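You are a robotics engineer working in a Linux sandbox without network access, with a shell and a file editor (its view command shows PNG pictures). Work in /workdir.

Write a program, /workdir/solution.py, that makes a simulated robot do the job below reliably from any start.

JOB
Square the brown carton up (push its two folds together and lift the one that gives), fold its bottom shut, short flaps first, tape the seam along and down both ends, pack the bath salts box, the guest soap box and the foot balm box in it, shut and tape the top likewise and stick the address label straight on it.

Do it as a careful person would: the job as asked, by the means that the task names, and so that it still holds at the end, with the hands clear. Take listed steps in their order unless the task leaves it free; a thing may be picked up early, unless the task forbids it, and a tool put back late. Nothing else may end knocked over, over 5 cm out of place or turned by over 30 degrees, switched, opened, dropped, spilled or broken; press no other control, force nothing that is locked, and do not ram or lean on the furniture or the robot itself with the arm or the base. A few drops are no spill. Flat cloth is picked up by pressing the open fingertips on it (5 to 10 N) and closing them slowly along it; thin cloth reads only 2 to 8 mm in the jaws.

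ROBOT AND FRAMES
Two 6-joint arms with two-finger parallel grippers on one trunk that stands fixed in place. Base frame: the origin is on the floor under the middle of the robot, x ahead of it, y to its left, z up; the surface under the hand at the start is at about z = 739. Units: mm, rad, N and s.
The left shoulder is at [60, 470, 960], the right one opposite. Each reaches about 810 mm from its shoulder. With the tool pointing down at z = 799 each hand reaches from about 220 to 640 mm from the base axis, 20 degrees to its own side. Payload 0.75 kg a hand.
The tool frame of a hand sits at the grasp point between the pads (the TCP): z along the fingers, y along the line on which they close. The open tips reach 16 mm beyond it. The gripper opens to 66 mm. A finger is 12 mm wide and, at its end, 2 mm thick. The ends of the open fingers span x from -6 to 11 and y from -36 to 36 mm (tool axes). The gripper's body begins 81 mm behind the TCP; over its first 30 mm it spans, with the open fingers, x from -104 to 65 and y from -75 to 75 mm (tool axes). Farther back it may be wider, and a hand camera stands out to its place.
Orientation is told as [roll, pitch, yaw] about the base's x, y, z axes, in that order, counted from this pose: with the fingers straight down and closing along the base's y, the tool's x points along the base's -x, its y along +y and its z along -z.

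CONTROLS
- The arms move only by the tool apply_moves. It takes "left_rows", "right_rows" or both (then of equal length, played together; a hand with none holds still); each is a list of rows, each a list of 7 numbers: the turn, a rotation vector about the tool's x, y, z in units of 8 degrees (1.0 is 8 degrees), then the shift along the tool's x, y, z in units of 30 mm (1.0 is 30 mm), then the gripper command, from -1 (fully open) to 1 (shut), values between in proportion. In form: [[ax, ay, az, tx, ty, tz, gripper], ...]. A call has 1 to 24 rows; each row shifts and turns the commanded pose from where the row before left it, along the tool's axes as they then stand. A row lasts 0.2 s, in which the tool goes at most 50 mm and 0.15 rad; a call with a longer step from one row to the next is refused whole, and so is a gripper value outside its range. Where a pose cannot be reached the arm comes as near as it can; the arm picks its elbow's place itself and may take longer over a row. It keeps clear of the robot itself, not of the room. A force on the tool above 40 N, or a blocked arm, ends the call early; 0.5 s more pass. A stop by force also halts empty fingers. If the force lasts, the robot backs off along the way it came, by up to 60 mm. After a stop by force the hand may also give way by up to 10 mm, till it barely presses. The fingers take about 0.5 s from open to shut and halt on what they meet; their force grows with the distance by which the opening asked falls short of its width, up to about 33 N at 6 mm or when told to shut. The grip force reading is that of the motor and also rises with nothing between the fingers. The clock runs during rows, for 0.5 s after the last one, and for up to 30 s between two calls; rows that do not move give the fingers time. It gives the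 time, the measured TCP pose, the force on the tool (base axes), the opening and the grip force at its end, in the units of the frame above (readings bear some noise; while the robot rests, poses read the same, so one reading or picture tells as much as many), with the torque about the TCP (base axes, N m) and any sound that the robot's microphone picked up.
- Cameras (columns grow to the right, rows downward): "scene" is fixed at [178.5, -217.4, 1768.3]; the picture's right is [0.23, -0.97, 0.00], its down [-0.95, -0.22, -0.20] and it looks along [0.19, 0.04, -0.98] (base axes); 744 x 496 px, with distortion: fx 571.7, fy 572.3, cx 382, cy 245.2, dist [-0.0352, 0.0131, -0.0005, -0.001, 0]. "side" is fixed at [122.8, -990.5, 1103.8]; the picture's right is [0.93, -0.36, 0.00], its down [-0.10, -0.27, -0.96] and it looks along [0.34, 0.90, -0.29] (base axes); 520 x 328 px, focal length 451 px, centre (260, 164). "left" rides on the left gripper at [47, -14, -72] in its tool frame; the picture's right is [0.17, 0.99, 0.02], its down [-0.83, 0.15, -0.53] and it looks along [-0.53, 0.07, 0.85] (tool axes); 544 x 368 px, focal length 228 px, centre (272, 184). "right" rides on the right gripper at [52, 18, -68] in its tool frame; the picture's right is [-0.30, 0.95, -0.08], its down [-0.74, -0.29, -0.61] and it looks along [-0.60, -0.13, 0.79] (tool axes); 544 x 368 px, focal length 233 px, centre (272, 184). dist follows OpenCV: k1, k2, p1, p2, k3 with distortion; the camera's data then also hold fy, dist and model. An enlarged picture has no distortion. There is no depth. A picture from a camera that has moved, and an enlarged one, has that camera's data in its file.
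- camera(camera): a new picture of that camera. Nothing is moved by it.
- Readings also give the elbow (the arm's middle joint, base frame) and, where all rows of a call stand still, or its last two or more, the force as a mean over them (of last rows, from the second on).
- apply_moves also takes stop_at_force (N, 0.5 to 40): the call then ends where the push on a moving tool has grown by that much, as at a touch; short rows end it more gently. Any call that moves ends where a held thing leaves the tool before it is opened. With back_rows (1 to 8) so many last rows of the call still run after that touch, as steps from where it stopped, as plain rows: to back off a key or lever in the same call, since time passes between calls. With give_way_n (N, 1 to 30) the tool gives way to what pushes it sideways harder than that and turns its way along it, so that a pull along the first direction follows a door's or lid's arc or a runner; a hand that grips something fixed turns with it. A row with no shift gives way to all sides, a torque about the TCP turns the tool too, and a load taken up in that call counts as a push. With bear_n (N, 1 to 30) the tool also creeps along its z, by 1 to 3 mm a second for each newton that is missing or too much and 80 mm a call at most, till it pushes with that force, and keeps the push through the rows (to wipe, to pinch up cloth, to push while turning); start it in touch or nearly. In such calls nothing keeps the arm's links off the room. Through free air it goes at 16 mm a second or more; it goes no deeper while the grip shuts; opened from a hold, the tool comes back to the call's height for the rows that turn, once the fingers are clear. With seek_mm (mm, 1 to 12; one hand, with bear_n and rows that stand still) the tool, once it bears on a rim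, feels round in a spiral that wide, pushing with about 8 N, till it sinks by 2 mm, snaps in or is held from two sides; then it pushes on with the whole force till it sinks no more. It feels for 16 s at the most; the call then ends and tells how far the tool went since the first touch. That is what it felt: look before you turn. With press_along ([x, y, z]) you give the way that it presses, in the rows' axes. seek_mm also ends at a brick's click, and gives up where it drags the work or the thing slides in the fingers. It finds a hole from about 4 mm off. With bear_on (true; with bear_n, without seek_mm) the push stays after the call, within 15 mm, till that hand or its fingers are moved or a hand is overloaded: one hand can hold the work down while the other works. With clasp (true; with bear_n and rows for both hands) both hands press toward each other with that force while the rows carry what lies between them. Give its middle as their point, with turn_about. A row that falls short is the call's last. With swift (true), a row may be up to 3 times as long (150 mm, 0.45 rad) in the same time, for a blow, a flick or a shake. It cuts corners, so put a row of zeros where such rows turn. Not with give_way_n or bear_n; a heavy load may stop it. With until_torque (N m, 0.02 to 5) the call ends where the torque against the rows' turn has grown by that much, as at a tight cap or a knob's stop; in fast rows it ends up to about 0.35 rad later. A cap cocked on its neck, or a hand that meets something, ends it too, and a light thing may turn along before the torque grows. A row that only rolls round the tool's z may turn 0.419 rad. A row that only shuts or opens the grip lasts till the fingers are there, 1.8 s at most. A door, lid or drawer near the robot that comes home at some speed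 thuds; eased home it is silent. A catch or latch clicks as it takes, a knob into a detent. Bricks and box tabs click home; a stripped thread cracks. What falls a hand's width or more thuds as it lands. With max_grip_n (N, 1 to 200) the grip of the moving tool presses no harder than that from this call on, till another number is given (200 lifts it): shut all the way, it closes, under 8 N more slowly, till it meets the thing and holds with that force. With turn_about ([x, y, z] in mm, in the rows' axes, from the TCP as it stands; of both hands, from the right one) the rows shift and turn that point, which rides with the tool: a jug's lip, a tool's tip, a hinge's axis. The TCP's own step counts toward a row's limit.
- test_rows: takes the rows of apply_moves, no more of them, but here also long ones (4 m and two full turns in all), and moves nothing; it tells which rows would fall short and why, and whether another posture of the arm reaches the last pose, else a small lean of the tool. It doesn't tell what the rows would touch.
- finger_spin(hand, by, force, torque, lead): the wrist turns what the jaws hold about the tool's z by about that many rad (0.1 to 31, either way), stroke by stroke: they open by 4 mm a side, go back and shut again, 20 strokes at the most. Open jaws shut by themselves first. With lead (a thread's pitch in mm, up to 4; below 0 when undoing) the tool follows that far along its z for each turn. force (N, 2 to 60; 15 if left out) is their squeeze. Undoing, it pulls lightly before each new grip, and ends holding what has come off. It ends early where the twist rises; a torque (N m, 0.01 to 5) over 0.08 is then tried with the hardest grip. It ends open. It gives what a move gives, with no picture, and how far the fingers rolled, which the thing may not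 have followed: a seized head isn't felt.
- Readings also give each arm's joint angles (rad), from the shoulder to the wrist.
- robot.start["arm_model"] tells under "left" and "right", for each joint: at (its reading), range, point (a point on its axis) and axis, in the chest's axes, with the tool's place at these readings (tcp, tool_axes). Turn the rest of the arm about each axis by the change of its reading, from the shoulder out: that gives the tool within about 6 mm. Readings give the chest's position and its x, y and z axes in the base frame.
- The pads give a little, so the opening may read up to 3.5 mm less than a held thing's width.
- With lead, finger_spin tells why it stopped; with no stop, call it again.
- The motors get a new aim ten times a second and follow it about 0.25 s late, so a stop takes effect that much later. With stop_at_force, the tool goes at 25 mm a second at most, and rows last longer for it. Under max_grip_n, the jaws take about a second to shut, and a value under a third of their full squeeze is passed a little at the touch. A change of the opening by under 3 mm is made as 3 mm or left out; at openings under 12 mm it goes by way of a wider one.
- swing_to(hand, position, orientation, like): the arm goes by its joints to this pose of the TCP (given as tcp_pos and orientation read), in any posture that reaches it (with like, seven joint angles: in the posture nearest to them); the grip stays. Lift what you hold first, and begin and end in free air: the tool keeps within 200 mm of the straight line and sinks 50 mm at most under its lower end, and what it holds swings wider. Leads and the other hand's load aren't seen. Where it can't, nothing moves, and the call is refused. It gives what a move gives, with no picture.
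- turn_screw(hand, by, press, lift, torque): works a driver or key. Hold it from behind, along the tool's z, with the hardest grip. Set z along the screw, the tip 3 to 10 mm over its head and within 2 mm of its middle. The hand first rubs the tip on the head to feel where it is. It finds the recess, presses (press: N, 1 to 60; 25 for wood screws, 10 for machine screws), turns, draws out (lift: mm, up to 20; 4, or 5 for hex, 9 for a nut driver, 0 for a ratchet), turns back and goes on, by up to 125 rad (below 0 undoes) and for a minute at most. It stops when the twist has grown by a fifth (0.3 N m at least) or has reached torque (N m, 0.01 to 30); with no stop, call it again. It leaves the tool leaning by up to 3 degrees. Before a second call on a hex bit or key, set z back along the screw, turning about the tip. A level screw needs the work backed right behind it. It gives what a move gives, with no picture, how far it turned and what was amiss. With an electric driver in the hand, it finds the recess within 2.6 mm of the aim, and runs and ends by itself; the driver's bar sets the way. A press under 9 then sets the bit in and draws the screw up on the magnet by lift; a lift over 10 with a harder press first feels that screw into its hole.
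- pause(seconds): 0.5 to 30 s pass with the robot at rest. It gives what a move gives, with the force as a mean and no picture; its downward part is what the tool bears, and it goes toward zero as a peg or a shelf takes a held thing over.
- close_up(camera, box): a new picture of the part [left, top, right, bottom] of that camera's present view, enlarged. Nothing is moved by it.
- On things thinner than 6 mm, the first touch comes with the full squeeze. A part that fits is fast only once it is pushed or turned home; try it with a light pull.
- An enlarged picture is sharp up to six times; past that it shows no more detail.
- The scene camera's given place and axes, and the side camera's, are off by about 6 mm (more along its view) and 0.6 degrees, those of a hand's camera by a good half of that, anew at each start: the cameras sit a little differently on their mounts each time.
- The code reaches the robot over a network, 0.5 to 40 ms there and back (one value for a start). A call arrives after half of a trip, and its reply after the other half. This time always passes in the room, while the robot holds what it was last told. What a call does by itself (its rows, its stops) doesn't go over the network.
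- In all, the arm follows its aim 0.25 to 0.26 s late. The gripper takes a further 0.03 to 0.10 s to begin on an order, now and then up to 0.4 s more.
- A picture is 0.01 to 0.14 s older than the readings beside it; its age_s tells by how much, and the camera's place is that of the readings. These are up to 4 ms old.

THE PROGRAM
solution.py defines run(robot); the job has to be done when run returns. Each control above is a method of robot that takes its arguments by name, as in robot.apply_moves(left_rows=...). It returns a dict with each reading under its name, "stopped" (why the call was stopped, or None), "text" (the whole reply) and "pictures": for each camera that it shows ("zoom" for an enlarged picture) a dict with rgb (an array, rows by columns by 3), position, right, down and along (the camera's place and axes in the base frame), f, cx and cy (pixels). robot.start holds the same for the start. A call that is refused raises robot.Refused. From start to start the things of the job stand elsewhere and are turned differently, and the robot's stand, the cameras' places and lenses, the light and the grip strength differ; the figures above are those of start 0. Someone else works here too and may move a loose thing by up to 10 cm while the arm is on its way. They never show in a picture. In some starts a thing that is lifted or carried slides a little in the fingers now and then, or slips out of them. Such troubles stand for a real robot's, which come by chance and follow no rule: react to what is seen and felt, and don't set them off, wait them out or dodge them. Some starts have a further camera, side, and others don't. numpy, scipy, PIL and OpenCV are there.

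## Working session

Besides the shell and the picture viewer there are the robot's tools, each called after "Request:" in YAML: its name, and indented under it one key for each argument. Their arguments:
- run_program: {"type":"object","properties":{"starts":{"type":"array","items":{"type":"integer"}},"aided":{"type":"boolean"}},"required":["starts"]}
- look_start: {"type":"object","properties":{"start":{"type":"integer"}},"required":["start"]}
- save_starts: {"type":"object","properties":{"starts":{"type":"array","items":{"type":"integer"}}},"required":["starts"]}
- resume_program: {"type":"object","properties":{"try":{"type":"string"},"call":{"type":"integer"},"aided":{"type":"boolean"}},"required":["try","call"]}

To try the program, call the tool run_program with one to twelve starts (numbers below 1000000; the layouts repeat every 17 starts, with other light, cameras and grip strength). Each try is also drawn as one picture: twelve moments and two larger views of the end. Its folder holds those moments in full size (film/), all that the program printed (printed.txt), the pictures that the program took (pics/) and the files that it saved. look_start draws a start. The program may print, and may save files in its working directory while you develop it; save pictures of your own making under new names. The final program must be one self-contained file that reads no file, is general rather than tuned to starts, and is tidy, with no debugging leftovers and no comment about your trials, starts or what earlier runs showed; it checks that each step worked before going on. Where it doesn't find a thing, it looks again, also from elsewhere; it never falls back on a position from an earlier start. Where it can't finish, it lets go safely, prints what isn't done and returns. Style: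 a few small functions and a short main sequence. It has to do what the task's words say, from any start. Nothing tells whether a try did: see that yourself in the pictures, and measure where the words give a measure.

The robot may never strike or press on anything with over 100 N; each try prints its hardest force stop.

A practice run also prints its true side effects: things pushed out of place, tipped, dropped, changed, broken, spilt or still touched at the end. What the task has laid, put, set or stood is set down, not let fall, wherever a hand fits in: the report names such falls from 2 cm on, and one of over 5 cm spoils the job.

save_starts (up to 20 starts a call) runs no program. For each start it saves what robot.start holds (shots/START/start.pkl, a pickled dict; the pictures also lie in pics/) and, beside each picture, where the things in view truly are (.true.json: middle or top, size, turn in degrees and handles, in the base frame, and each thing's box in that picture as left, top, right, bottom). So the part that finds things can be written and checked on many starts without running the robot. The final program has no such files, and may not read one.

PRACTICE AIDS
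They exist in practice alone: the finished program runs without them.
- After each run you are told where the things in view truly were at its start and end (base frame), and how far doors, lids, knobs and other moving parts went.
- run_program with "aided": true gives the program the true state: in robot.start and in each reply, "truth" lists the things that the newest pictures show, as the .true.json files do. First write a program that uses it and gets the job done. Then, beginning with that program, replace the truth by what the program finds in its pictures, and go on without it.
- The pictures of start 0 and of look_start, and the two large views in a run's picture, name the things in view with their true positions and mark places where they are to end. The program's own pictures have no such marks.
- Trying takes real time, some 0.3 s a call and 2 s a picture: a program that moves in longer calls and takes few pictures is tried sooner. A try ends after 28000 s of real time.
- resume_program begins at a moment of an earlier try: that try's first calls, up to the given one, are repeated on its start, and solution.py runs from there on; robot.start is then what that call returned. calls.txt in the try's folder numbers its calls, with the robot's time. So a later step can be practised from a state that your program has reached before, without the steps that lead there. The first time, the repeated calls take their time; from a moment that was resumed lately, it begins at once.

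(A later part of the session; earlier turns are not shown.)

```bash
cd /workdir && cat src/h_flaps.py src/i_tape.py; cat lg.sh
```

```text
# ---------------------------------------------------------------- folding the flaps

FRONT, RIGHT, BACK, LEFT = range(4)


def standing(cell, x, y, yaw, corner=90, flaps=(0,) * 8):
    """The carton on its open lower flaps or, once these are shut, on its bottom."""
    height = HALF_HEIGHT[0] + (CARD / 2 if flaps[4] else FLAP)
    return Carton(np.array([x, y, cell.table + height]), about_z(yaw), corner, tuple(flaps))


def working_room(cell):
    return [block(*standing(cell, *cell.workplace)[:2], [-240, -105, -130], [170, 105, 130])]


def hinge(carton, side):
    """The frame of an upper flap's hinge: x along it, y inward, z up."""
    middle, R, half = carton.blocks()[3 * side]
    return middle + half[2] * R[:, 2], R


def flap_angle(view, carton, side):
    """The angle at which a flap's fluted edge shows; the old one where it doesn't."""
    (origin, R), old = hinge(carton, side), carton.flaps[side]
    angles, along = np.arange(old - 30, min(old + 30, 100)), np.arange(-60, 61, 2) * (1 if side % 2 else 1.5)
    edge = origin + along[:, None] * R[:, 0] + FLAP * (sin(angles)[:, None] * R[:, 1] + cos(angles)[:, None] * Z)[:, None]
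    tone = np.log(sample(view.bright, view.pixels(edge)) + 0.08)
    flutes = np.percentile(np.abs(tone[:, 2:] - tone[:, :-2]), 50, axis=1) * (1 - np.abs(angles - old) / 200)
    return angles[flutes.argmax()] if flutes.max() > 0.07 else old


def find_standing(cell, view, old):
    """The standing carton with the angles of its upper flaps: about as it was, or where the picture is brown."""
    mask, shut = view.mask(BROWN), old.flaps[FRONT] == old.flaps[BACK] == 90

    def model(x):
        return standing(cell, *x[:4], (*x[4:], *old.flaps[4:]))

    guesses = [(*old.middle[:2], old.yaw, old.corner)]
    for middle, _, _, yaw, _ in patches(view, flat_mask(view), old.middle[2] + 20, 5)[:2]:
        guesses += [(*middle[:2], old.yaw + wrap(yaw - old.yaw, 180) * k, corner) for k in (0, 1) for corner in (90, 60)]
    rated = [(0.45, None)]
    for guess in guesses:
        x = np.array([*guess, *old.flaps[:4]])
        for reaches in (30, 12), (20, 8), (8, 4):
            x, seen = fit(lambda x: [(view, view.pose, model(x).blocks(), mask)], x, [30, 30, 10, 6] + [0.01 if shut else 6] * 4, reaches, inner=True)
            x[4:] = [90 if shut else flap_angle(view, model(x), side) for side in range(4)]
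        rated.append((seen[0], model(x)))
        if seen[0] > 0.55:
            break
    cell.angles("seen", len(rated) - 1, x, seen * 100, tcarton(cell)[0] if cell.truth else "")  # DEV
    return max(rated, key=lambda r: r[0])[1]


def see_standing(cell, *expected):
    """Find the standing carton again; the angles of some flaps may be expected anew, as (side, angle)."""
    old = cell.carton._replace(flaps=tuple(dict(expected).get(*flap) for flap in enumerate(cell.carton.flaps)))
    cell.carton = cell.seek("carton", lambda view: find_standing(cell, view, old), old.middle, 260)
    return cell.carton


def pinch_pose(frame, axes, angle, radius=44):
    R = turn(frame[1][:, 0], -angle)
    return eased("right", tips_at(frame[0] + radius * R @ Z, R @ axes))


def on_flap(frame, angle, off=0):
    """The point on a flap's outer face at which a finger pushes it."""
    radius = np.interp(angle, [20, 90, 120], [58, 44, 36])
    return frame[0] + frame[1] @ turn(X, -angle) @ [0, -CARD / 2 - off, radius]


def astride(frame, axes, point, width=66):
    """The upright hand astride a hinge, with the tip of its outer finger on a point."""
    return eased("right", tips_at(point + width / 2 * frame[1][:, 1], axes))


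def across(carton, side):
    """The upright right hand with its jaws across a flap."""
    return about_z(carton.yaw + carton.corner * (side % 2)) @ DOWN


def bend_flap(cell, side, angle):
    """Turn a flap in a pinch; it springs back about half way."""
    frame, axes, begin = hinge(cell.carton, side), across(cell.carton, side), cell.carton.flaps[side]
    arc = [pinch_pose(frame, axes, a) for a in np.linspace(begin, angle, 5)]
    cell.reach(right=[pinch_pose(frame, axes, begin, 100)] + arc, right_width=50, height=1020)
    cell.arrive(right=arc[0])
    cell.jaws(right=0)
    arc = [shifted(pose, -6 * Z) for pose in arc]
    cell.move(right=arc, speed=100, rest=25)
    cell.move(right=arc[3:1:-1], speed=100)
    cell.jaws(right=66)
    cell.move(right=pinch_pose(frame, axes, 0, 110))
    see_standing(cell, (side, (begin + angle) / 2))


def push_short_flaps(cell):
    """Push the short flaps down in turn, while the other hand keeps the light carton from sliding."""
    near, far, axes = hinge(cell.carton, LEFT), hinge(cell.carton, RIGHT), across(cell.carton, RIGHT)
    steps = {side: [(begin, 12)] + [(a, 0) for a in (*np.linspace(begin, 96, 6), 112)]
             for side, begin in enumerate(cell.carton.flaps)}
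    left = [eased("left", tips_at(on_flap(near, *step), leaning(near[1][:, 1], 40))) for step in steps[LEFT]]
    right = [astride(far, axes, on_flap(far, *step), 50) for step in steps[RIGHT]]
    cell.reach([eased("left", shifted(left[0], 45 * Z))] + left, [shifted(right[0], 45 * Z)] + right, height=1020, left_width=0, right_width=50)
    cell.move(left[:2], right[:2], speed=80)
    cell.move(right=right[2:-1], speed=60)
    cell.move(left[2:-1], speed=60)
    cell.move(shifted(left[-1], -15 * Z), right[-1], speed=60, rest=25)
    cell.angles(near[1].T @ (cell.tips("left") - near[0]), far[1].T @ (cell.tips("right") - far[0]) - 25 * Y)  # DEV
    cell.move(left[-2:2:-1] + [eased("left", shifted(left[3], 50 * Z))], right[-2:2:-1] + [shifted(right[3], 50 * Z)], speed=100)
    cell.park("left")
    see_standing(cell, (LEFT, 62), (RIGHT, 62))


def crease(cell, side):
    """Squeeze a short flap toward its wall, so far that it stays level afterwards."""
    frame, axes = hinge(cell.carton, side), across(cell.carton, side)

    def pose(inward, height, width=66):
        return astride(frame, axes, frame[0] + frame[1] @ [0, inward, height], width)

    cell.reach(right=pose(-16, 100), right_width=66, height=1000)
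    cell.arrive(right=pose(-16, 40))
    for step in (-15, 15, 66), (-13, -8, 66), (-6, -28, 66), (-2, -28, 44), (-2, -28, 20):
        cell.grip["right"] = 1 - step[2] / 33
        cell.track(right=pose(*step))
    cell.angles(cell.width("right"), frame[1].T @ (cell.tips("right") - frame[0]))  # DEV
    cell.call("pause", seconds=6)
    cell.grip["right"] = -1
    cell.move(right=[cell.leading("right", pose(-10, h)) for h in (-20, 110)], speed=60)
    see_standing(cell, (side, 92))


def hold_pose(carton, along=-80):
    """The open left hand on both long flaps."""
    return eased("left", tips_at(carton.at(along, 0, HALF_HEIGHT[0] + CARD), leaning(carton.axes[:, 0], 44)))


def long_flap_paths(carton, toward, tilt):
    """The hands' paths that push the long flaps down; the left one, whose arm gives sideways, aims ahead."""
    far, near = hinge(carton, BACK), hinge(carton, FRONT)
    left = [eased("left", tips_at(far[0] + far[1] @ [14, *place], leaning(heading(carton.yaw + toward), tilt))) for place in
            ((-24, 105), (-16, 58), (-2, 58), (30, 57), (44, 55), (54, 50), (63, 42), (67, 28), (68, 8), (66, -20))]
    right = [tips_at(near[0] + near[1] @ [46, *place], leaning(near[1][:, 1], np.interp(near[0][2] + place[1], [820, 920], [20, 36]))) for place in
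             ((-24, 105), (-16, 58), (-4, 58), (8, 57), (19, 55), (29, 51), (42, 41), (53, 27), (60, 8), (60, -12))]
    return left, right


def fold_long_flaps(cell):
    """Push both long flaps down at once. The left hand ends holding both."""
    left, right = best((long_flap_paths(cell.carton, toward, tilt) for toward in (-35, -42, -50) for tilt in (62, 54, 46)),
                       lambda paths: [best_posture("left", paths[0] + [hold_pose(cell.carton)])[1]], 6, "fold the long flaps")
    cell.reach(left + [hold_pose(cell.carton)], right, height=1020, left_width=0, right_width=66)
    cell.move(left, right, speed=70)
    cell.call("pause", seconds=8)
    cell.angles("long")  # DEV
    hold = hold_pose(see_standing(cell, (FRONT, 90), (BACK, 90)))
    cell.shift(85 * Z, speed=80)
    cell.grip["left"] = -1
    cell.move([shifted(hold, h * Z) for h in (55, 4)], speed=80)
    cell.bear("left", 16)
    cell.shift(right=80 * Z)
    cell.angles("held", cell.carton.axes.T @ (cell.tips("left") - cell.carton.middle))  # DEV


def fold_flaps(cell):
    for side in LEFT, RIGHT:
        bend_flap(cell, side, 45)
    push_short_flaps(cell)
    for side in LEFT, RIGHT:
        assert cell.carton.flaps[side] > 45
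        crease(cell, side)
        assert cell.carton.flaps[side] > 75
    fold_long_flaps(cell)


# ---------------------------------------------------------------- taping

ORIGIN = np.zeros(3), np.eye(3)
HANDLE, NOSE, DROOP = np.array([-46, -18, -3]), np.array([154, -51, -29]), 42
END, TOP = LONG / 2 + CARD + 12, HALF_HEIGHT[0] + CARD + 12


def gun_grasp(gun, tilt, twist=0):
    return gun[0] + gun[1] @ HANDLE, gun[1] @ leaning(heading(twist), tilt, 180)


def gun_lift(gun, tilt, twist):
    """The hand's path from above the handle on; the gun turns in a light grip while its nose rests on the table."""
    grasp = gun_grasp(gun, tilt, twist)
    path = [shifted(grasp, -70 * grasp[1][:, 2]), grasp]
    for t, lift in (0.5, 0), (1, 0), (1, 90):
        lean = tilt + t * (min(tilt, 6) - tilt)
        place = gun[0] + gun[1] @ (NOSE + about_y(t * (DROOP - lean)) @ (HANDLE - NOSE)) + lift * Z
        beyond = max(0, norm((place - SHOULDER["right"])[:2]) - 560)
        path.append((place - t * beyond * outward("right", place), gun_grasp(gun, lean, twist)[1]))
    return path


def plan_lift(cell, gun):
    def margins(path):
        yield from cell.margins("right", path, cell.obstacles("gun", "trunk"))
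        yield gap(hand_blocks("right", path[1]), TRUNK) - 18

    return best((gun_lift(gun, tilt, twist) for tilt in (0, 10, 20, 28, 36, -12, -24) for twist in (0, 7, -7, 14, -14)),
                margins, 8, "grasp the tape gun")


def pick_gun(cell):
    for _ in range(4):
        cell.see_gun(cell.gun[0], 260)
        path = plan_lift(cell, cell.gun)
        cell.reach(right=path, right_width=66, height=1000)
        cell.arrive(right=path[1], speed=80)
        cell.jaws(right=0, force=12, rest=5)
        if cell.move(right=path[2:4], speed=80) and cell.jaws(right=0) and cell.move(right=path[4]) and 18 < cell.width("right") < 26:
            cell.gun_hold, cell.solids["gun"], cell.push["right"] = shifted(gun_grasp(ORIGIN, DROOP), [-10, 0, -4]), [], 4.3 * Z
            return
        cell.jaws(right=66)
        cell.move(right=path[4])
        cell.park("right")
    raise Failed("the tape gun could not be picked up")


def put_gun(cell):
    """Lay the gun back where it first lay, nose first."""
    home = cell.gun_home
    slid = home[1] @ (cell.gun_hold[0] - HANDLE) * [0.7, 0.7, 0]
    path = [shifted(pose, slid) for pose in plan_lift(cell, home)[::-1]]
    cell.reach(right=path, height=1080)
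    cell.arrive(right=shifted(path[1], 10 * Z), within=4)
    cell.push["right"] = 0 * Z
    cell.move(right=path[1:4], speed=60)
    cell.jaws(right=66)
    cell.move(right=path[4])
    cell.gun, cell.solids["gun"] = home, gun_blocks(home)


def gun_at(carton, along, height, lean, aside=0):
    """The upright gun with its roller at a place by the seam; the lean is positive with the handle ahead."""
    R = about_z(carton.yaw) @ about_y(-lean) @ np.column_stack([-Z, X, -Y])
    return carton.at(along, aside, height) - R @ ROLLER, R


def holding(cell, gun):
    """The pose of the right hand that brings the gun in it into a pose."""
    return carried(cell.gun_hold, ORIGIN, gun)


def see_held_gun(cell):
    """Measure how the gun sits in the fingers."""
    hand, before = cell.pose("right"), cell.gun_hold

    def hold(x):
        return before[0] + x[:3], turn(x[3:], 1) @ before[1]

    def blocks(x):
        gun = carried(ORIGIN, hold(x), hand)
        return ([block(*gun, [-150, -28, -15], [-28, -7, 15]), block(gun[0] + gun[1] @ ROLLER, gun[1] @ about_z(117), [0, 11, -24], [100, 12, 24])]
                + disc(gun, ROLL, 53, -24, 24, 9) + disc(gun, ROLLER, 12, -24, 24, 4))

    view = cell.eyes.look("scene", np.r_[corners(blocks(np.zeros(6))) + [40, 40, 0], corners(blocks(np.zeros(6))) - [40, 40, 0]])
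    mask = view.mask(AMBER) | view.mask(RED)
    x, seen = max((fit(lambda x: [(view, view.pose, blocks(x), mask)], [0, 0, 0, 0, droop, 0], [5, 1.5, 4, 1, 8, 1], (20, 8, 4))
                   for droop in (0, -8, 8)), key=lambda result: result[1][0])
    cell.gun_hold = hold(x)
    cell.dbg = view, blocks(x), mask  # DEV
    cell.say("hold", cell.gun_hold[0], rotvec(cell.gun_hold[1] @ leaning(X, 0, 180).T), seen * 100)  # DEV
    return seen[0] > 0.5


def roller_path(cell, steps):
    return [holding(cell, gun_at(cell.carton, *step)) for step in steps]


READY = [(END + 22, TOP, -25), (END + 22, 30, -36)]
UP_AND_OVER = [(END - 22, 54, -46), (END - 12, TOP, -46), (END - 15, TOP + 8, -40), (94, TOP + 4, -35), (85, TOP - 15, -20), (40, TOP - 15, 0)]
ALONG = [(-20, TOP - 15, 12), (-70, TOP - 15, 22)]
OVER = [(-108, TOP - 15, 40), (-END + 2, TOP - 12, 56), (-END + 4, 40, 61)]
BACK_ABOVE = [(-END - 25, 0, 40), (-END - 25, TOP + 40, 30), (0, TOP + 50, 0), (END, TOP + 50, -15)]


def steady_pose(carton):
    """The left hand on the far flap, beside the gun's way."""
    return eased("left", tips_at(carton.at(0, 48, HALF_HEIGHT[0] + CARD), leaning(heading(carton.yaw - 45), 62)), 595)


def roll(cell, steps, speed=50):
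    """Run the roller through places by the seam. Tells what was heard."""
    cell.sounds.clear()
    cell.trace = lambda i: [(np.array(steps[i]), cell.carton.axes.T @ (T[0] + T[1] @ ROLLER - cell.carton.middle), cell.carton.axes.T @ rotvec(T[1] @ gun_at(cell.carton, *steps[i])[1].T), "M", 10 * cell.carton.axes[:, 1] @ cell.now["right_moment"]) for T in [tgun(cell)]][0]  # DEV
    cell.move(right=roller_path(cell, steps), speed=speed)
    return cell.sounds


def stick(cell, end, height, lean, overlaps):
    """Press the roller on an end wall, ever harder, till the tape is heard to take."""
    for overlap in overlaps:
        if "rip" in roll(cell, [(end * (END - overlap), height, lean)]):
            return end * (END - overlap - 2)
    raise Failed("the tape would not stick")


def feel_top(cell):
    """Correct the height of the gun in the fingers while its roller stands on the carton."""
    gun = carried(ORIGIN, cell.gun_hold, cell.pose("right"))
    error = (gun[0] + gun[1] @ ROLLER - cell.carton.at(0, 0, TOP))[2]
    cell.say("felt", error)  # DEV
    cell.gun_hold = shifted(cell.gun_hold, error * gun[1][2])


def tape_seam(cell):
    """Lay a strip up the right end, along the seam and down the left end, where the blade cuts it."""
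    pick_gun(cell)
    cell.reach(right=roller_path(cell, READY + UP_AND_OVER + ALONG + OVER), height=1080)
    steady = steady_pose(see_standing(cell))
    away = shifted(steady, 40 * Z + 130 * heading(cell.carton.yaw + 135))
    see_held_gun(cell)
    roll(cell, [(END + 4, 10, -43)])
    stick(cell, 1, 10, -46, range(22, 40, 4))
    roll(cell, UP_AND_OVER)
    cell.grip["left"] = 1
    cell.move([shifted(cell.aim["left"], 40 * Z), away])
    see_held_gun(cell)
    feel_top(cell)
    roll(cell, ALONG)
    cell.move([shifted(steady, h * Z) for h in (30, 3)], speed=100)
    cell.bear("left", 12)
    roll(cell, OVER)
    along = stick(cell, -1, 36, 61, range(28, 48, 4))
    roll(cell, [(along, -22, 55), (along, -6, 55)])
    cut = any("snap" in roll(cell, [(along, -6, lean)]) for lean in (46, 40, 34))
    roll(cell, BACK_ABOVE[:2])
    cell.move([shifted(steady, 30 * Z), away])
    cell.park("left")
    roll(cell, BACK_ABOVE[1:], 150)
    put_gun(cell)
#!/bin/bash
# lg.sh rundir from to : compact log between call numbers
awk -v a=${2:-0} -v b=${3:-99999} '{if(match($0,/^\[[0-9]+\]/))n=substr($0,2,RLENGTH-2)+0; if(n>=a&&n<=b)print}' /workdir/runs/$1/log.txt | grep -E "${G:-.}" | grep -vE '^ +[~^]+$' | sed "s/ bw=[0-9]*//; s/ rw=[0-9]*//g; s/\([0-9]\)\.[0-9]\?/\1/g; s/  */ /g; s/, / /g; s/\[ /[/g; s/ \]/]/g; s/STOP \['heard: \(.*\)'\]/\1/; s/ | *$//" | cut -c1-${W:-170}
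```

```bash
cd /workdir && cat src/g_square.py
```

```text
# ---------------------------------------------------------------- squaring the carton up

def flat_frame(cell, flat):
    return np.array([*flat[:2], cell.table]), about_z(flat[2])


def pin_pose(frame, axes, inward=0, height=0):
    """Left fingertips on the strip by which the lower near flap sticks out from under the upper one."""
    return tips_at(frame[0] + frame[1] @ [-32, inward - 125, height], frame[1] @ axes)


def pin_axes(cell, frame):
    """The room that the left hand has for that at best, and how it then leans."""
    def room(axes):
        pose = pin_pose(frame, axes)
        return min(gap(hand_blocks("left", pose, 0), TRUNK) - 12, *cell.margins("left", [pose], cell.obstacles(*BOXES), 0))

    leans = (turn(X, a) @ turn(Y, -b) @ DOWN for a, b in ((28, 30), (28, 18), (28, 38), (38, 24)))
    return max(((room(axes), axes) for axes in leans), key=lambda r: r[0])


def fold_pose(frame, angle, out=0):
    """Right fingers against the fold that gives, as it rises on its arc."""
    dx, dz, tilt = (np.interp(angle, [0, 45], v) for v in ([-20, 3], [5, -9], [8, 5]))
    place = [LONG / 2 + WIDE * cos(angle) + dx + out, -8, WIDE * sin(angle) + dz]
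    return tips_at(frame[0] + frame[1] @ place, frame[1] @ leaning(-X, tilt))


def fingertip(hand, point):
    """Fingertips on a point, as upright as the arm's length allows."""
    return tips_at(point, leaning(outward(hand, point), np.interp(norm((point - SHOULDER[hand])[:2]), [520, 740], [0, 52])))


def squaring_sweep(cell, flat):
    return [b for corner in (2, 50) for b in lying(*flat[:2], cell.table, flat[2], corner).blocks()]


def squaring_spot(cell):
    """Where the flat carton has to lie for both hands to get at it; where it is, if that will do."""
    fixed = cell.obstacles(*BOXES)

    def margins(flat):
        frame = flat_frame(cell, flat)
        yield cell.on_table(frame[0] + frame[1] @ [-25, -125, 0])
        yield gap([block(*frame, [-110, -127, 0], [260, 127, 14])], fixed) + 10 * (flat is cell.flat)
        yield pin_axes(cell, frame)[0]
        yield from cell.margins("right", [fold_pose(frame, 0, 34), fold_pose(frame, 50)], fixed)
        yield gap([block(*flat_frame(cell, f), [-110, -127, 0], [260, 127, 14]) for f in np.linspace(cell.flat, flat, 7)[1:]], fixed) + 6
        hook = hook_pose(lying(*flat[:2], cell.table, flat[2], 20), 90, 60)
        yield min(gap(hand_blocks("right", hook), fixed) - 8, bearing(outward("right", hook[0])) - flat[2] - 102)

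    spots = sorted(map(np.array, itertools.product(range(390, 511, 10), range(-290, -40, 10), range(-130, -54, 5))),
                   key=lambda f: norm((f - cell.flat) * [1, 1, 4]))
    return best([cell.flat] + spots, margins, 10, "open the carton")


def see_lying(cell, angles, flat):
    """Find the carton again as it lies on its front wall, opened by about one of some angles."""
    view = cell.eyes.around(lying(*flat[:2], cell.table, flat[2], 45).middle, 290)
    mask = view.mask(BROWN)
    x, seen = max((fit(lambda x: [(view, view.pose, lying(*x[:2], cell.table, *x[2:]).blocks(), mask)],
                       [*flat, angle], [30, 30, 8, 20 if angle > 2 else 0.1], (30, 12, 5)) for angle in angles),
                  key=lambda result: result[1][0])
    if seen[0] < 0.5:
        return None
    cell.flat, cell.carton = x[:3], lying(*x[:2], cell.table, *x[2:])
    return cell.carton


def drag(cell, frame, swivel, goal):
    """Turn the flat carton under the right fingertips about the left ones, then draw it along."""
    handle, *pivots = (frame[0] + frame[1] @ p for p in ([105, 10, 12], [-92, -45, 8], [-85, -95, 8], [-60, -105, 8]))
    pivot = best(pivots, lambda p: cell.margins("left", [fingertip("left", p)], cell.obstacles(), 0), 10, "hold the flat carton")
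    arc = [fingertip("right", pivot + about_z(a) @ (handle - pivot)) for a in np.linspace(0, swivel, 4)]
    paths = {"left": [fingertip("left", pivot)] * 4, "right": arc} if swivel else {"right": arc}
    cell.reach(**{h: [shifted(p[0], 40 * Z), *p] for h, p in paths.items()}, height=900, left_width=0, right_width=0)
    cell.arrive(**{h: shifted(p[0], 10 * Z) for h, p in paths.items()}, within=4)
    cell.move(**{h: [cell.leading(h, shifted(pose, 10 * Z)) for pose in p[:1] * 7 + p] for h, p in paths.items()}, speed=70, bear_n=6)
    cell.settle(**{h: p[-1] for h, p in paths.items()}, within=4, pressing=Z)
    cell.shift(left=90 * Z * bool(swivel))
    cell.settle(right=fingertip("right", goal[0] + goal[1] @ [105, 10, 12]), within=3, pressing=Z, tries=9, rest=2, bear_n=6)
    cell.shift(right=70 * Z)


def slide_flat(cell):
    """Make room, and slide the flat carton to where it can be opened."""
    goal = squaring_spot(cell)
    for _ in range(9):
        frames, off = [flat_frame(cell, flat) for flat in np.linspace(cell.flat, goal, 5)], goal - cell.flat
        clear_boxes(cell, squaring_sweep(cell, goal) + hand_blocks("left", pin_pose(frames[-1], pin_axes(cell, frames[-1])[1]))
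                    + [block(*f, [-120, -135, 0], [260, 135, 60]) for f in frames] + working_room(cell))
        if norm(off[:2]) < 7 and abs(off[2]) < 3.5:
            return
        share = 22 / max(abs(off[2]), 22)
        drag(cell, frames[0], share * off[2] * (abs(off[2]) > 3), flat_frame(cell, cell.flat + share * off))
        if see_lying(cell, [2], cell.flat + share * off) is None:
            cell.flat = cell.seek("flat carton", lambda v: find_flat(v, cell.table), frames[-1][0], 380)
        cell.angles("dragged", goal, cell.flat)  # DEV
    raise Failed("the flat carton would not slide")


def pin_ledge(cell, axes):
    """Press on the lower flap's edge; the height at which the fingertips come to rest tells whether they have hit it."""
    inward = 0.5
    for _ in range(8):
        before = cell.flat
        if see_lying(cell, [2], before) is None or norm(cell.flat - before) > 15:
            return False
        frame = flat_frame(cell, cell.flat)
        cell.move([pin_pose(frame, axes, inward, h) for h in (45, 14)], rest=1)
        cell.settle(pin_pose(frame, axes, inward), within=1.2, pressing=Z)
        cell.shift(-23 * Z, speed=30, rest=1)
        height = cell.tips("left")[2] - cell.table
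        cell.say("probe", inward, frame[1].T @ (cell.tips("left") - frame[0]), cell.flat)  # DEV
        if 2.2 < height < 6.5:
            return True
        inward += 2.5 if height <= 2.2 else -2
        cell.shift(45 * Z, speed=60)
    return False


def lift_fold(cell):
    """Hold the carton on its left, push the right fold toward the left one and lift it."""
    for _ in range(4):
        slide_flat(cell)
        frame = flat_frame(cell, cell.flat)
        begin, axes = fold_pose(frame, 0, 34), pin_axes(cell, frame)[1]
        cell.reach([pin_pose(frame, axes, 15, 50), pin_pose(frame, axes)], [shifted(begin, 70 * Z), begin, fold_pose(frame, 55)],
                   height=950, left_width=0, right_width=66)
        if pin_ledge(cell, axes):
            frame = flat_frame(cell, cell.flat)
            cell.arrive(right=shifted(begin, 8 * Z))
            if cell.move(right=[shifted(begin, -6 * Z), begin] + [fold_pose(frame, a) for a in (0, 15, 30, 45, 56)], speed=60, rest=30):
                cell.angles("held"); cell.show()  # DEV
                cell.move(right=[fold_pose(frame, a) for a in (45, 30)], speed=50)
            cell.shift(frame[1] @ [-20, -12, 70], frame[1] @ [40, 0, 70], speed=70)
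        cell.park("left")
        if see_lying(cell, [2, 15, 30], cell.flat) is None:
            cell.flat = cell.seek("flat carton", lambda v: find_flat(v, cell.table), frame[0], 380)
        elif cell.carton.corner > 12:
            return
    raise Failed("the carton would not open")


def hook_pose(tube, roll, out=0):
    """Open fingers that slope down over and under the upper near flap of the lying tube."""
    edge = tube.at(WIDE / 2 * cos(tube.corner) - 25, WIDE / 2 * sin(tube.corner), HALF_HEIGHT[0] + FLAP)
    R = leaning(-tube.axes[:, 2], 45)
    depth = min(60, (WIDE * sin(tube.corner) - 14) / cos(45))
    return tips_at(edge + R @ [-27, 0, depth - out], R @ turn(Z, roll))


def stand_up(cell, goal):
    """Take the tube by its upper near flap and bring it into a pose."""
    tube = cell.carton
    far_edge, tipping = tube.at(0, -WIDE / 2 * sin(tube.corner), -HALF_HEIGHT[0] - FLAP), turn(tube.axes[:, 0], -45)
    edge = tube.at(WIDE / 2 * cos(tube.corner) - 25, WIDE / 2 * sin(tube.corner) + CARD / 2, HALF_HEIGHT[0] + FLAP)
    raised = carried(tube, (far_edge, np.eye(3)), (far_edge, tipping))

    def path(roll):
        hook = hook_pose(tube, roll)
        pinch = far_edge + tipping @ (edge - far_edge) + hook[1][:, 2] * (hook[1][:, 2] @ (hook[0] - edge)), hook[1]
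        return [hook_pose(tube, roll, 60), hook, pinch] + [
            carried(pinch, raised, shifted(between(raised, goal, t), lift * Z)) for t, lift in ((0, 105), (0.5, 65), (1, 0))]

    way = best(map(path, (90, -90)), lambda p: cell.margins("right", p, cell.obstacles()), 20, "stand the carton up")
    cell.reach(right=[shifted(way[0], 80 * Z + 20 * X)] + way, right_width=66)
    cell.arrive(right=way[0])
    cell.move(right=cell.leading("right", way[1]), speed=80)
    cell.angles("hooked"); cell.show("right")  # DEV
    cell.arrive(right=way[2], speed=80)
    cell.jaws(right=0)
    cell.angles("pinched", cell.width("right"))  # DEV
    cell.arrive(right=way[3:], speed=120, within=3)
    cell.carton = goal


def push_square(cell):
    """Push the left fold on toward the right one, past square so that it stays square."""
    tube = cell.carton
    hinge = tube.at(WIDE / 2 * cos(tube.corner) - LONG / 2, WIDE / 2 * sin(tube.corner), 28)

    def push(angle, out=CARD):
        return tips_at(hinge + about_z(tube.yaw + angle) @ [-112, out, 0],
                       leaning(heading(tube.yaw + np.interp(angle, [20, 66, 160], [-10, 5, 30])), 80))

    path = [push(0, 10)] + [push(a) for a in np.linspace(tube.corner, 156, 9)]
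    cell.say(best_posture("left", path))  # DEV
    cell.reach([shifted(path[0], -70 * heading(tube.yaw - 10))] + path, left_width=0)
    cell.move(path, speed=90, rest=30)
    cell.angles("over"); cell.show()  # DEV
    cell.move([push(a) for a in (140, 120, 100, 80)] + [push(80, 60)], speed=70)


def set_down(cell):
    """Stand the squared tube, which hangs by its back flap, at the workplace."""
    goal, (p, R) = standing(cell, *cell.workplace), cell.pose("right")
    axes = about_z(goal.yaw + 180 * (R[:, 1] @ goal.axes[:, 1] < 0)) @ DOWN
    pose = goal.at(-25, (WIDE + CARD) / 2, p[2] - cell.carton.middle[2]), axes
    cell.arrive(right=shifted(pose, 25 * Z), within=4, speed=100)
    cell.move(right=cell.leading("right", shifted(pose, 2 * Z)), speed=50)
    cell.angles("down"); cell.show("right")  # DEV
    cell.jaws(right=66)
    cell.move(right=eased("right", shifted(pose, 70 * Z)))
    cell.carton = goal


def square_up(cell):
    lift_fold(cell)
    cell.angles("lifted", cell.flat, cell.carton.corner)  # DEV
    corner = cell.carton.corner
    back = np.array([445, -150, cell.table + 222])
    stand_up(cell, Carton(back - WIDE / 2 * heading(corner - 70), about_z(-70), corner))
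    cell.angles("hanging")  # DEV
    push_square(cell)
    cell.park("left")
    set_down(cell)
```

```bash
cd /workdir && cat runs/092_start5/printed.txt | tail -30 | cut -c1-300; ls runs/092_start5 | head -80 | tr '\n' ' '; ./lg.sh 092_start5 155 215
```

```text
calls.txt film film.png hist.pkl log.txt p0156.pkl p0168.pkl p0169.pkl p0179.pkl p0213.pkl p0216.pkl p0219.pkl p0234.pkl p0266.pkl p0267.pkl p0270.pkl p0286.pkl p0287.pkl p0290.pkl p0293.pkl p0296.pkl p0299.pkl p0302.pkl p0305.pkl p0308.pkl p0311.pkl p0314.pkl p0317.pkl p0336.pkl p0337.pkl p0340.pkl p0343.pkl p0346.pkl p0364.pkl p0365.pkl p0367.pkl p0387.pkl p0388.pkl p0390.pkl p0405.pkl p0406.pkl p0409.pkl p0423.pkl p0424.pkl p0426.pkl p0437.pkl p0438.pkl p0441.pkl p0444.pkl pics printed.txt solution.py [168] seen 1 [419 -171 -47 87 90 90 90 90] [86] [424 -170 860] btf=4
[169] hold [-58 -17 -16] [2 -46 -0] [68]
[170] [129 10 -43] [135 9 11] [-0 -1 -1] M -3 btf=4
[171] rip
[171] [103 10 -46] [129 9 1] [0 -5 -3] M -5 btf=4
[172] [103 54 -46] [128 10 43] [1 -5 -3] M -5 btf=4
[173] [113 66 -46] [124 8 60] [-0 -3 -2] M -1 btf=4
[174] [110 74 -40] [123 12 70] [0 -4 -2] M -0 btf=4
[175] [94 70 -35] [103 13 68] [0 -3 -2] M 0 btf=4
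[176] snap rip
[176] [85 51 -20] [85 12 67] [0 0 -3] M 4 btf=3
[177] rip
[177] [40 51 0] [38 8 67] [0 0 -2] M 2 btf=3
[179] hold [-59 -16 -16] [2 -46 0] [52]
[179] felt -4
[180] rip rip
[180] [-20 51 12] [-16 7 66] [-0 -1 -2] M -0 btf=3
[181] rip rip
[181] [-70 51 22] [-56 4 67] [-0 -3 -1] M -2 btf=3
[184] rip
[184] [-108 51 40] [-93 -2 66] [-0 -4 -2] M -2 btf=-2 | [361 -225 860 -47 90]
[185] [-123 54 56] [-125 -7 52] [0 -0 -4] M 4 btf=-5 | [358 -228 860 -47 90]
[186] [-121 40 61] [-123 -7 38] [1 0 -4] M 4 btf=-5
[187] [-97 36 61] [-121 -7 26] [2 4 -3] M 7 btf=-5
[188] [-93 36 61] [-122 -6 22] [2 6 -2] M 7 btf=-5
[189] rip
[189] [-89 36 61] [-121 -7 21] [2 6 -3] M 8 btf=-5
[190] [-87 -22 55] [-121 -8 -35] [0 6 -4] M 3 btf=-5
[191] [-87 -6 55] [-123 -10 -27] [1 8 -5] M 10 btf=-5
[192] [-87 -6 46] [-129 -7 -15] [0 7 -4] M 4 btf=-5
[193] [-87 -6 40] [-134 -9 -10] [-0 8 -3] M 5 btf=-6 | [357 -230 860 -47 90]
[194] [-87 -6 34] [-139 -4 -7] [-0 8 -3] M 4 btf=-6
[195] [-150 0 40] [-174 -8 -12] [-1 6 -5] M 4 btf=-6
[196] snap
[196] [-150 106 30] [-173 -5 98] [-1 5 -4] M 2 btf=-6
[200] [-150 106 30] [-173 -2 99] [-0 5 -3] M 2 | [335 -252 860 -44 90]
[201] [0 116 0] [1 13 118] [2 0 -3] M -0
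[202] [125 116 -15] [127 11 115] [0 -0 -3] M -1
[212] == taped
```

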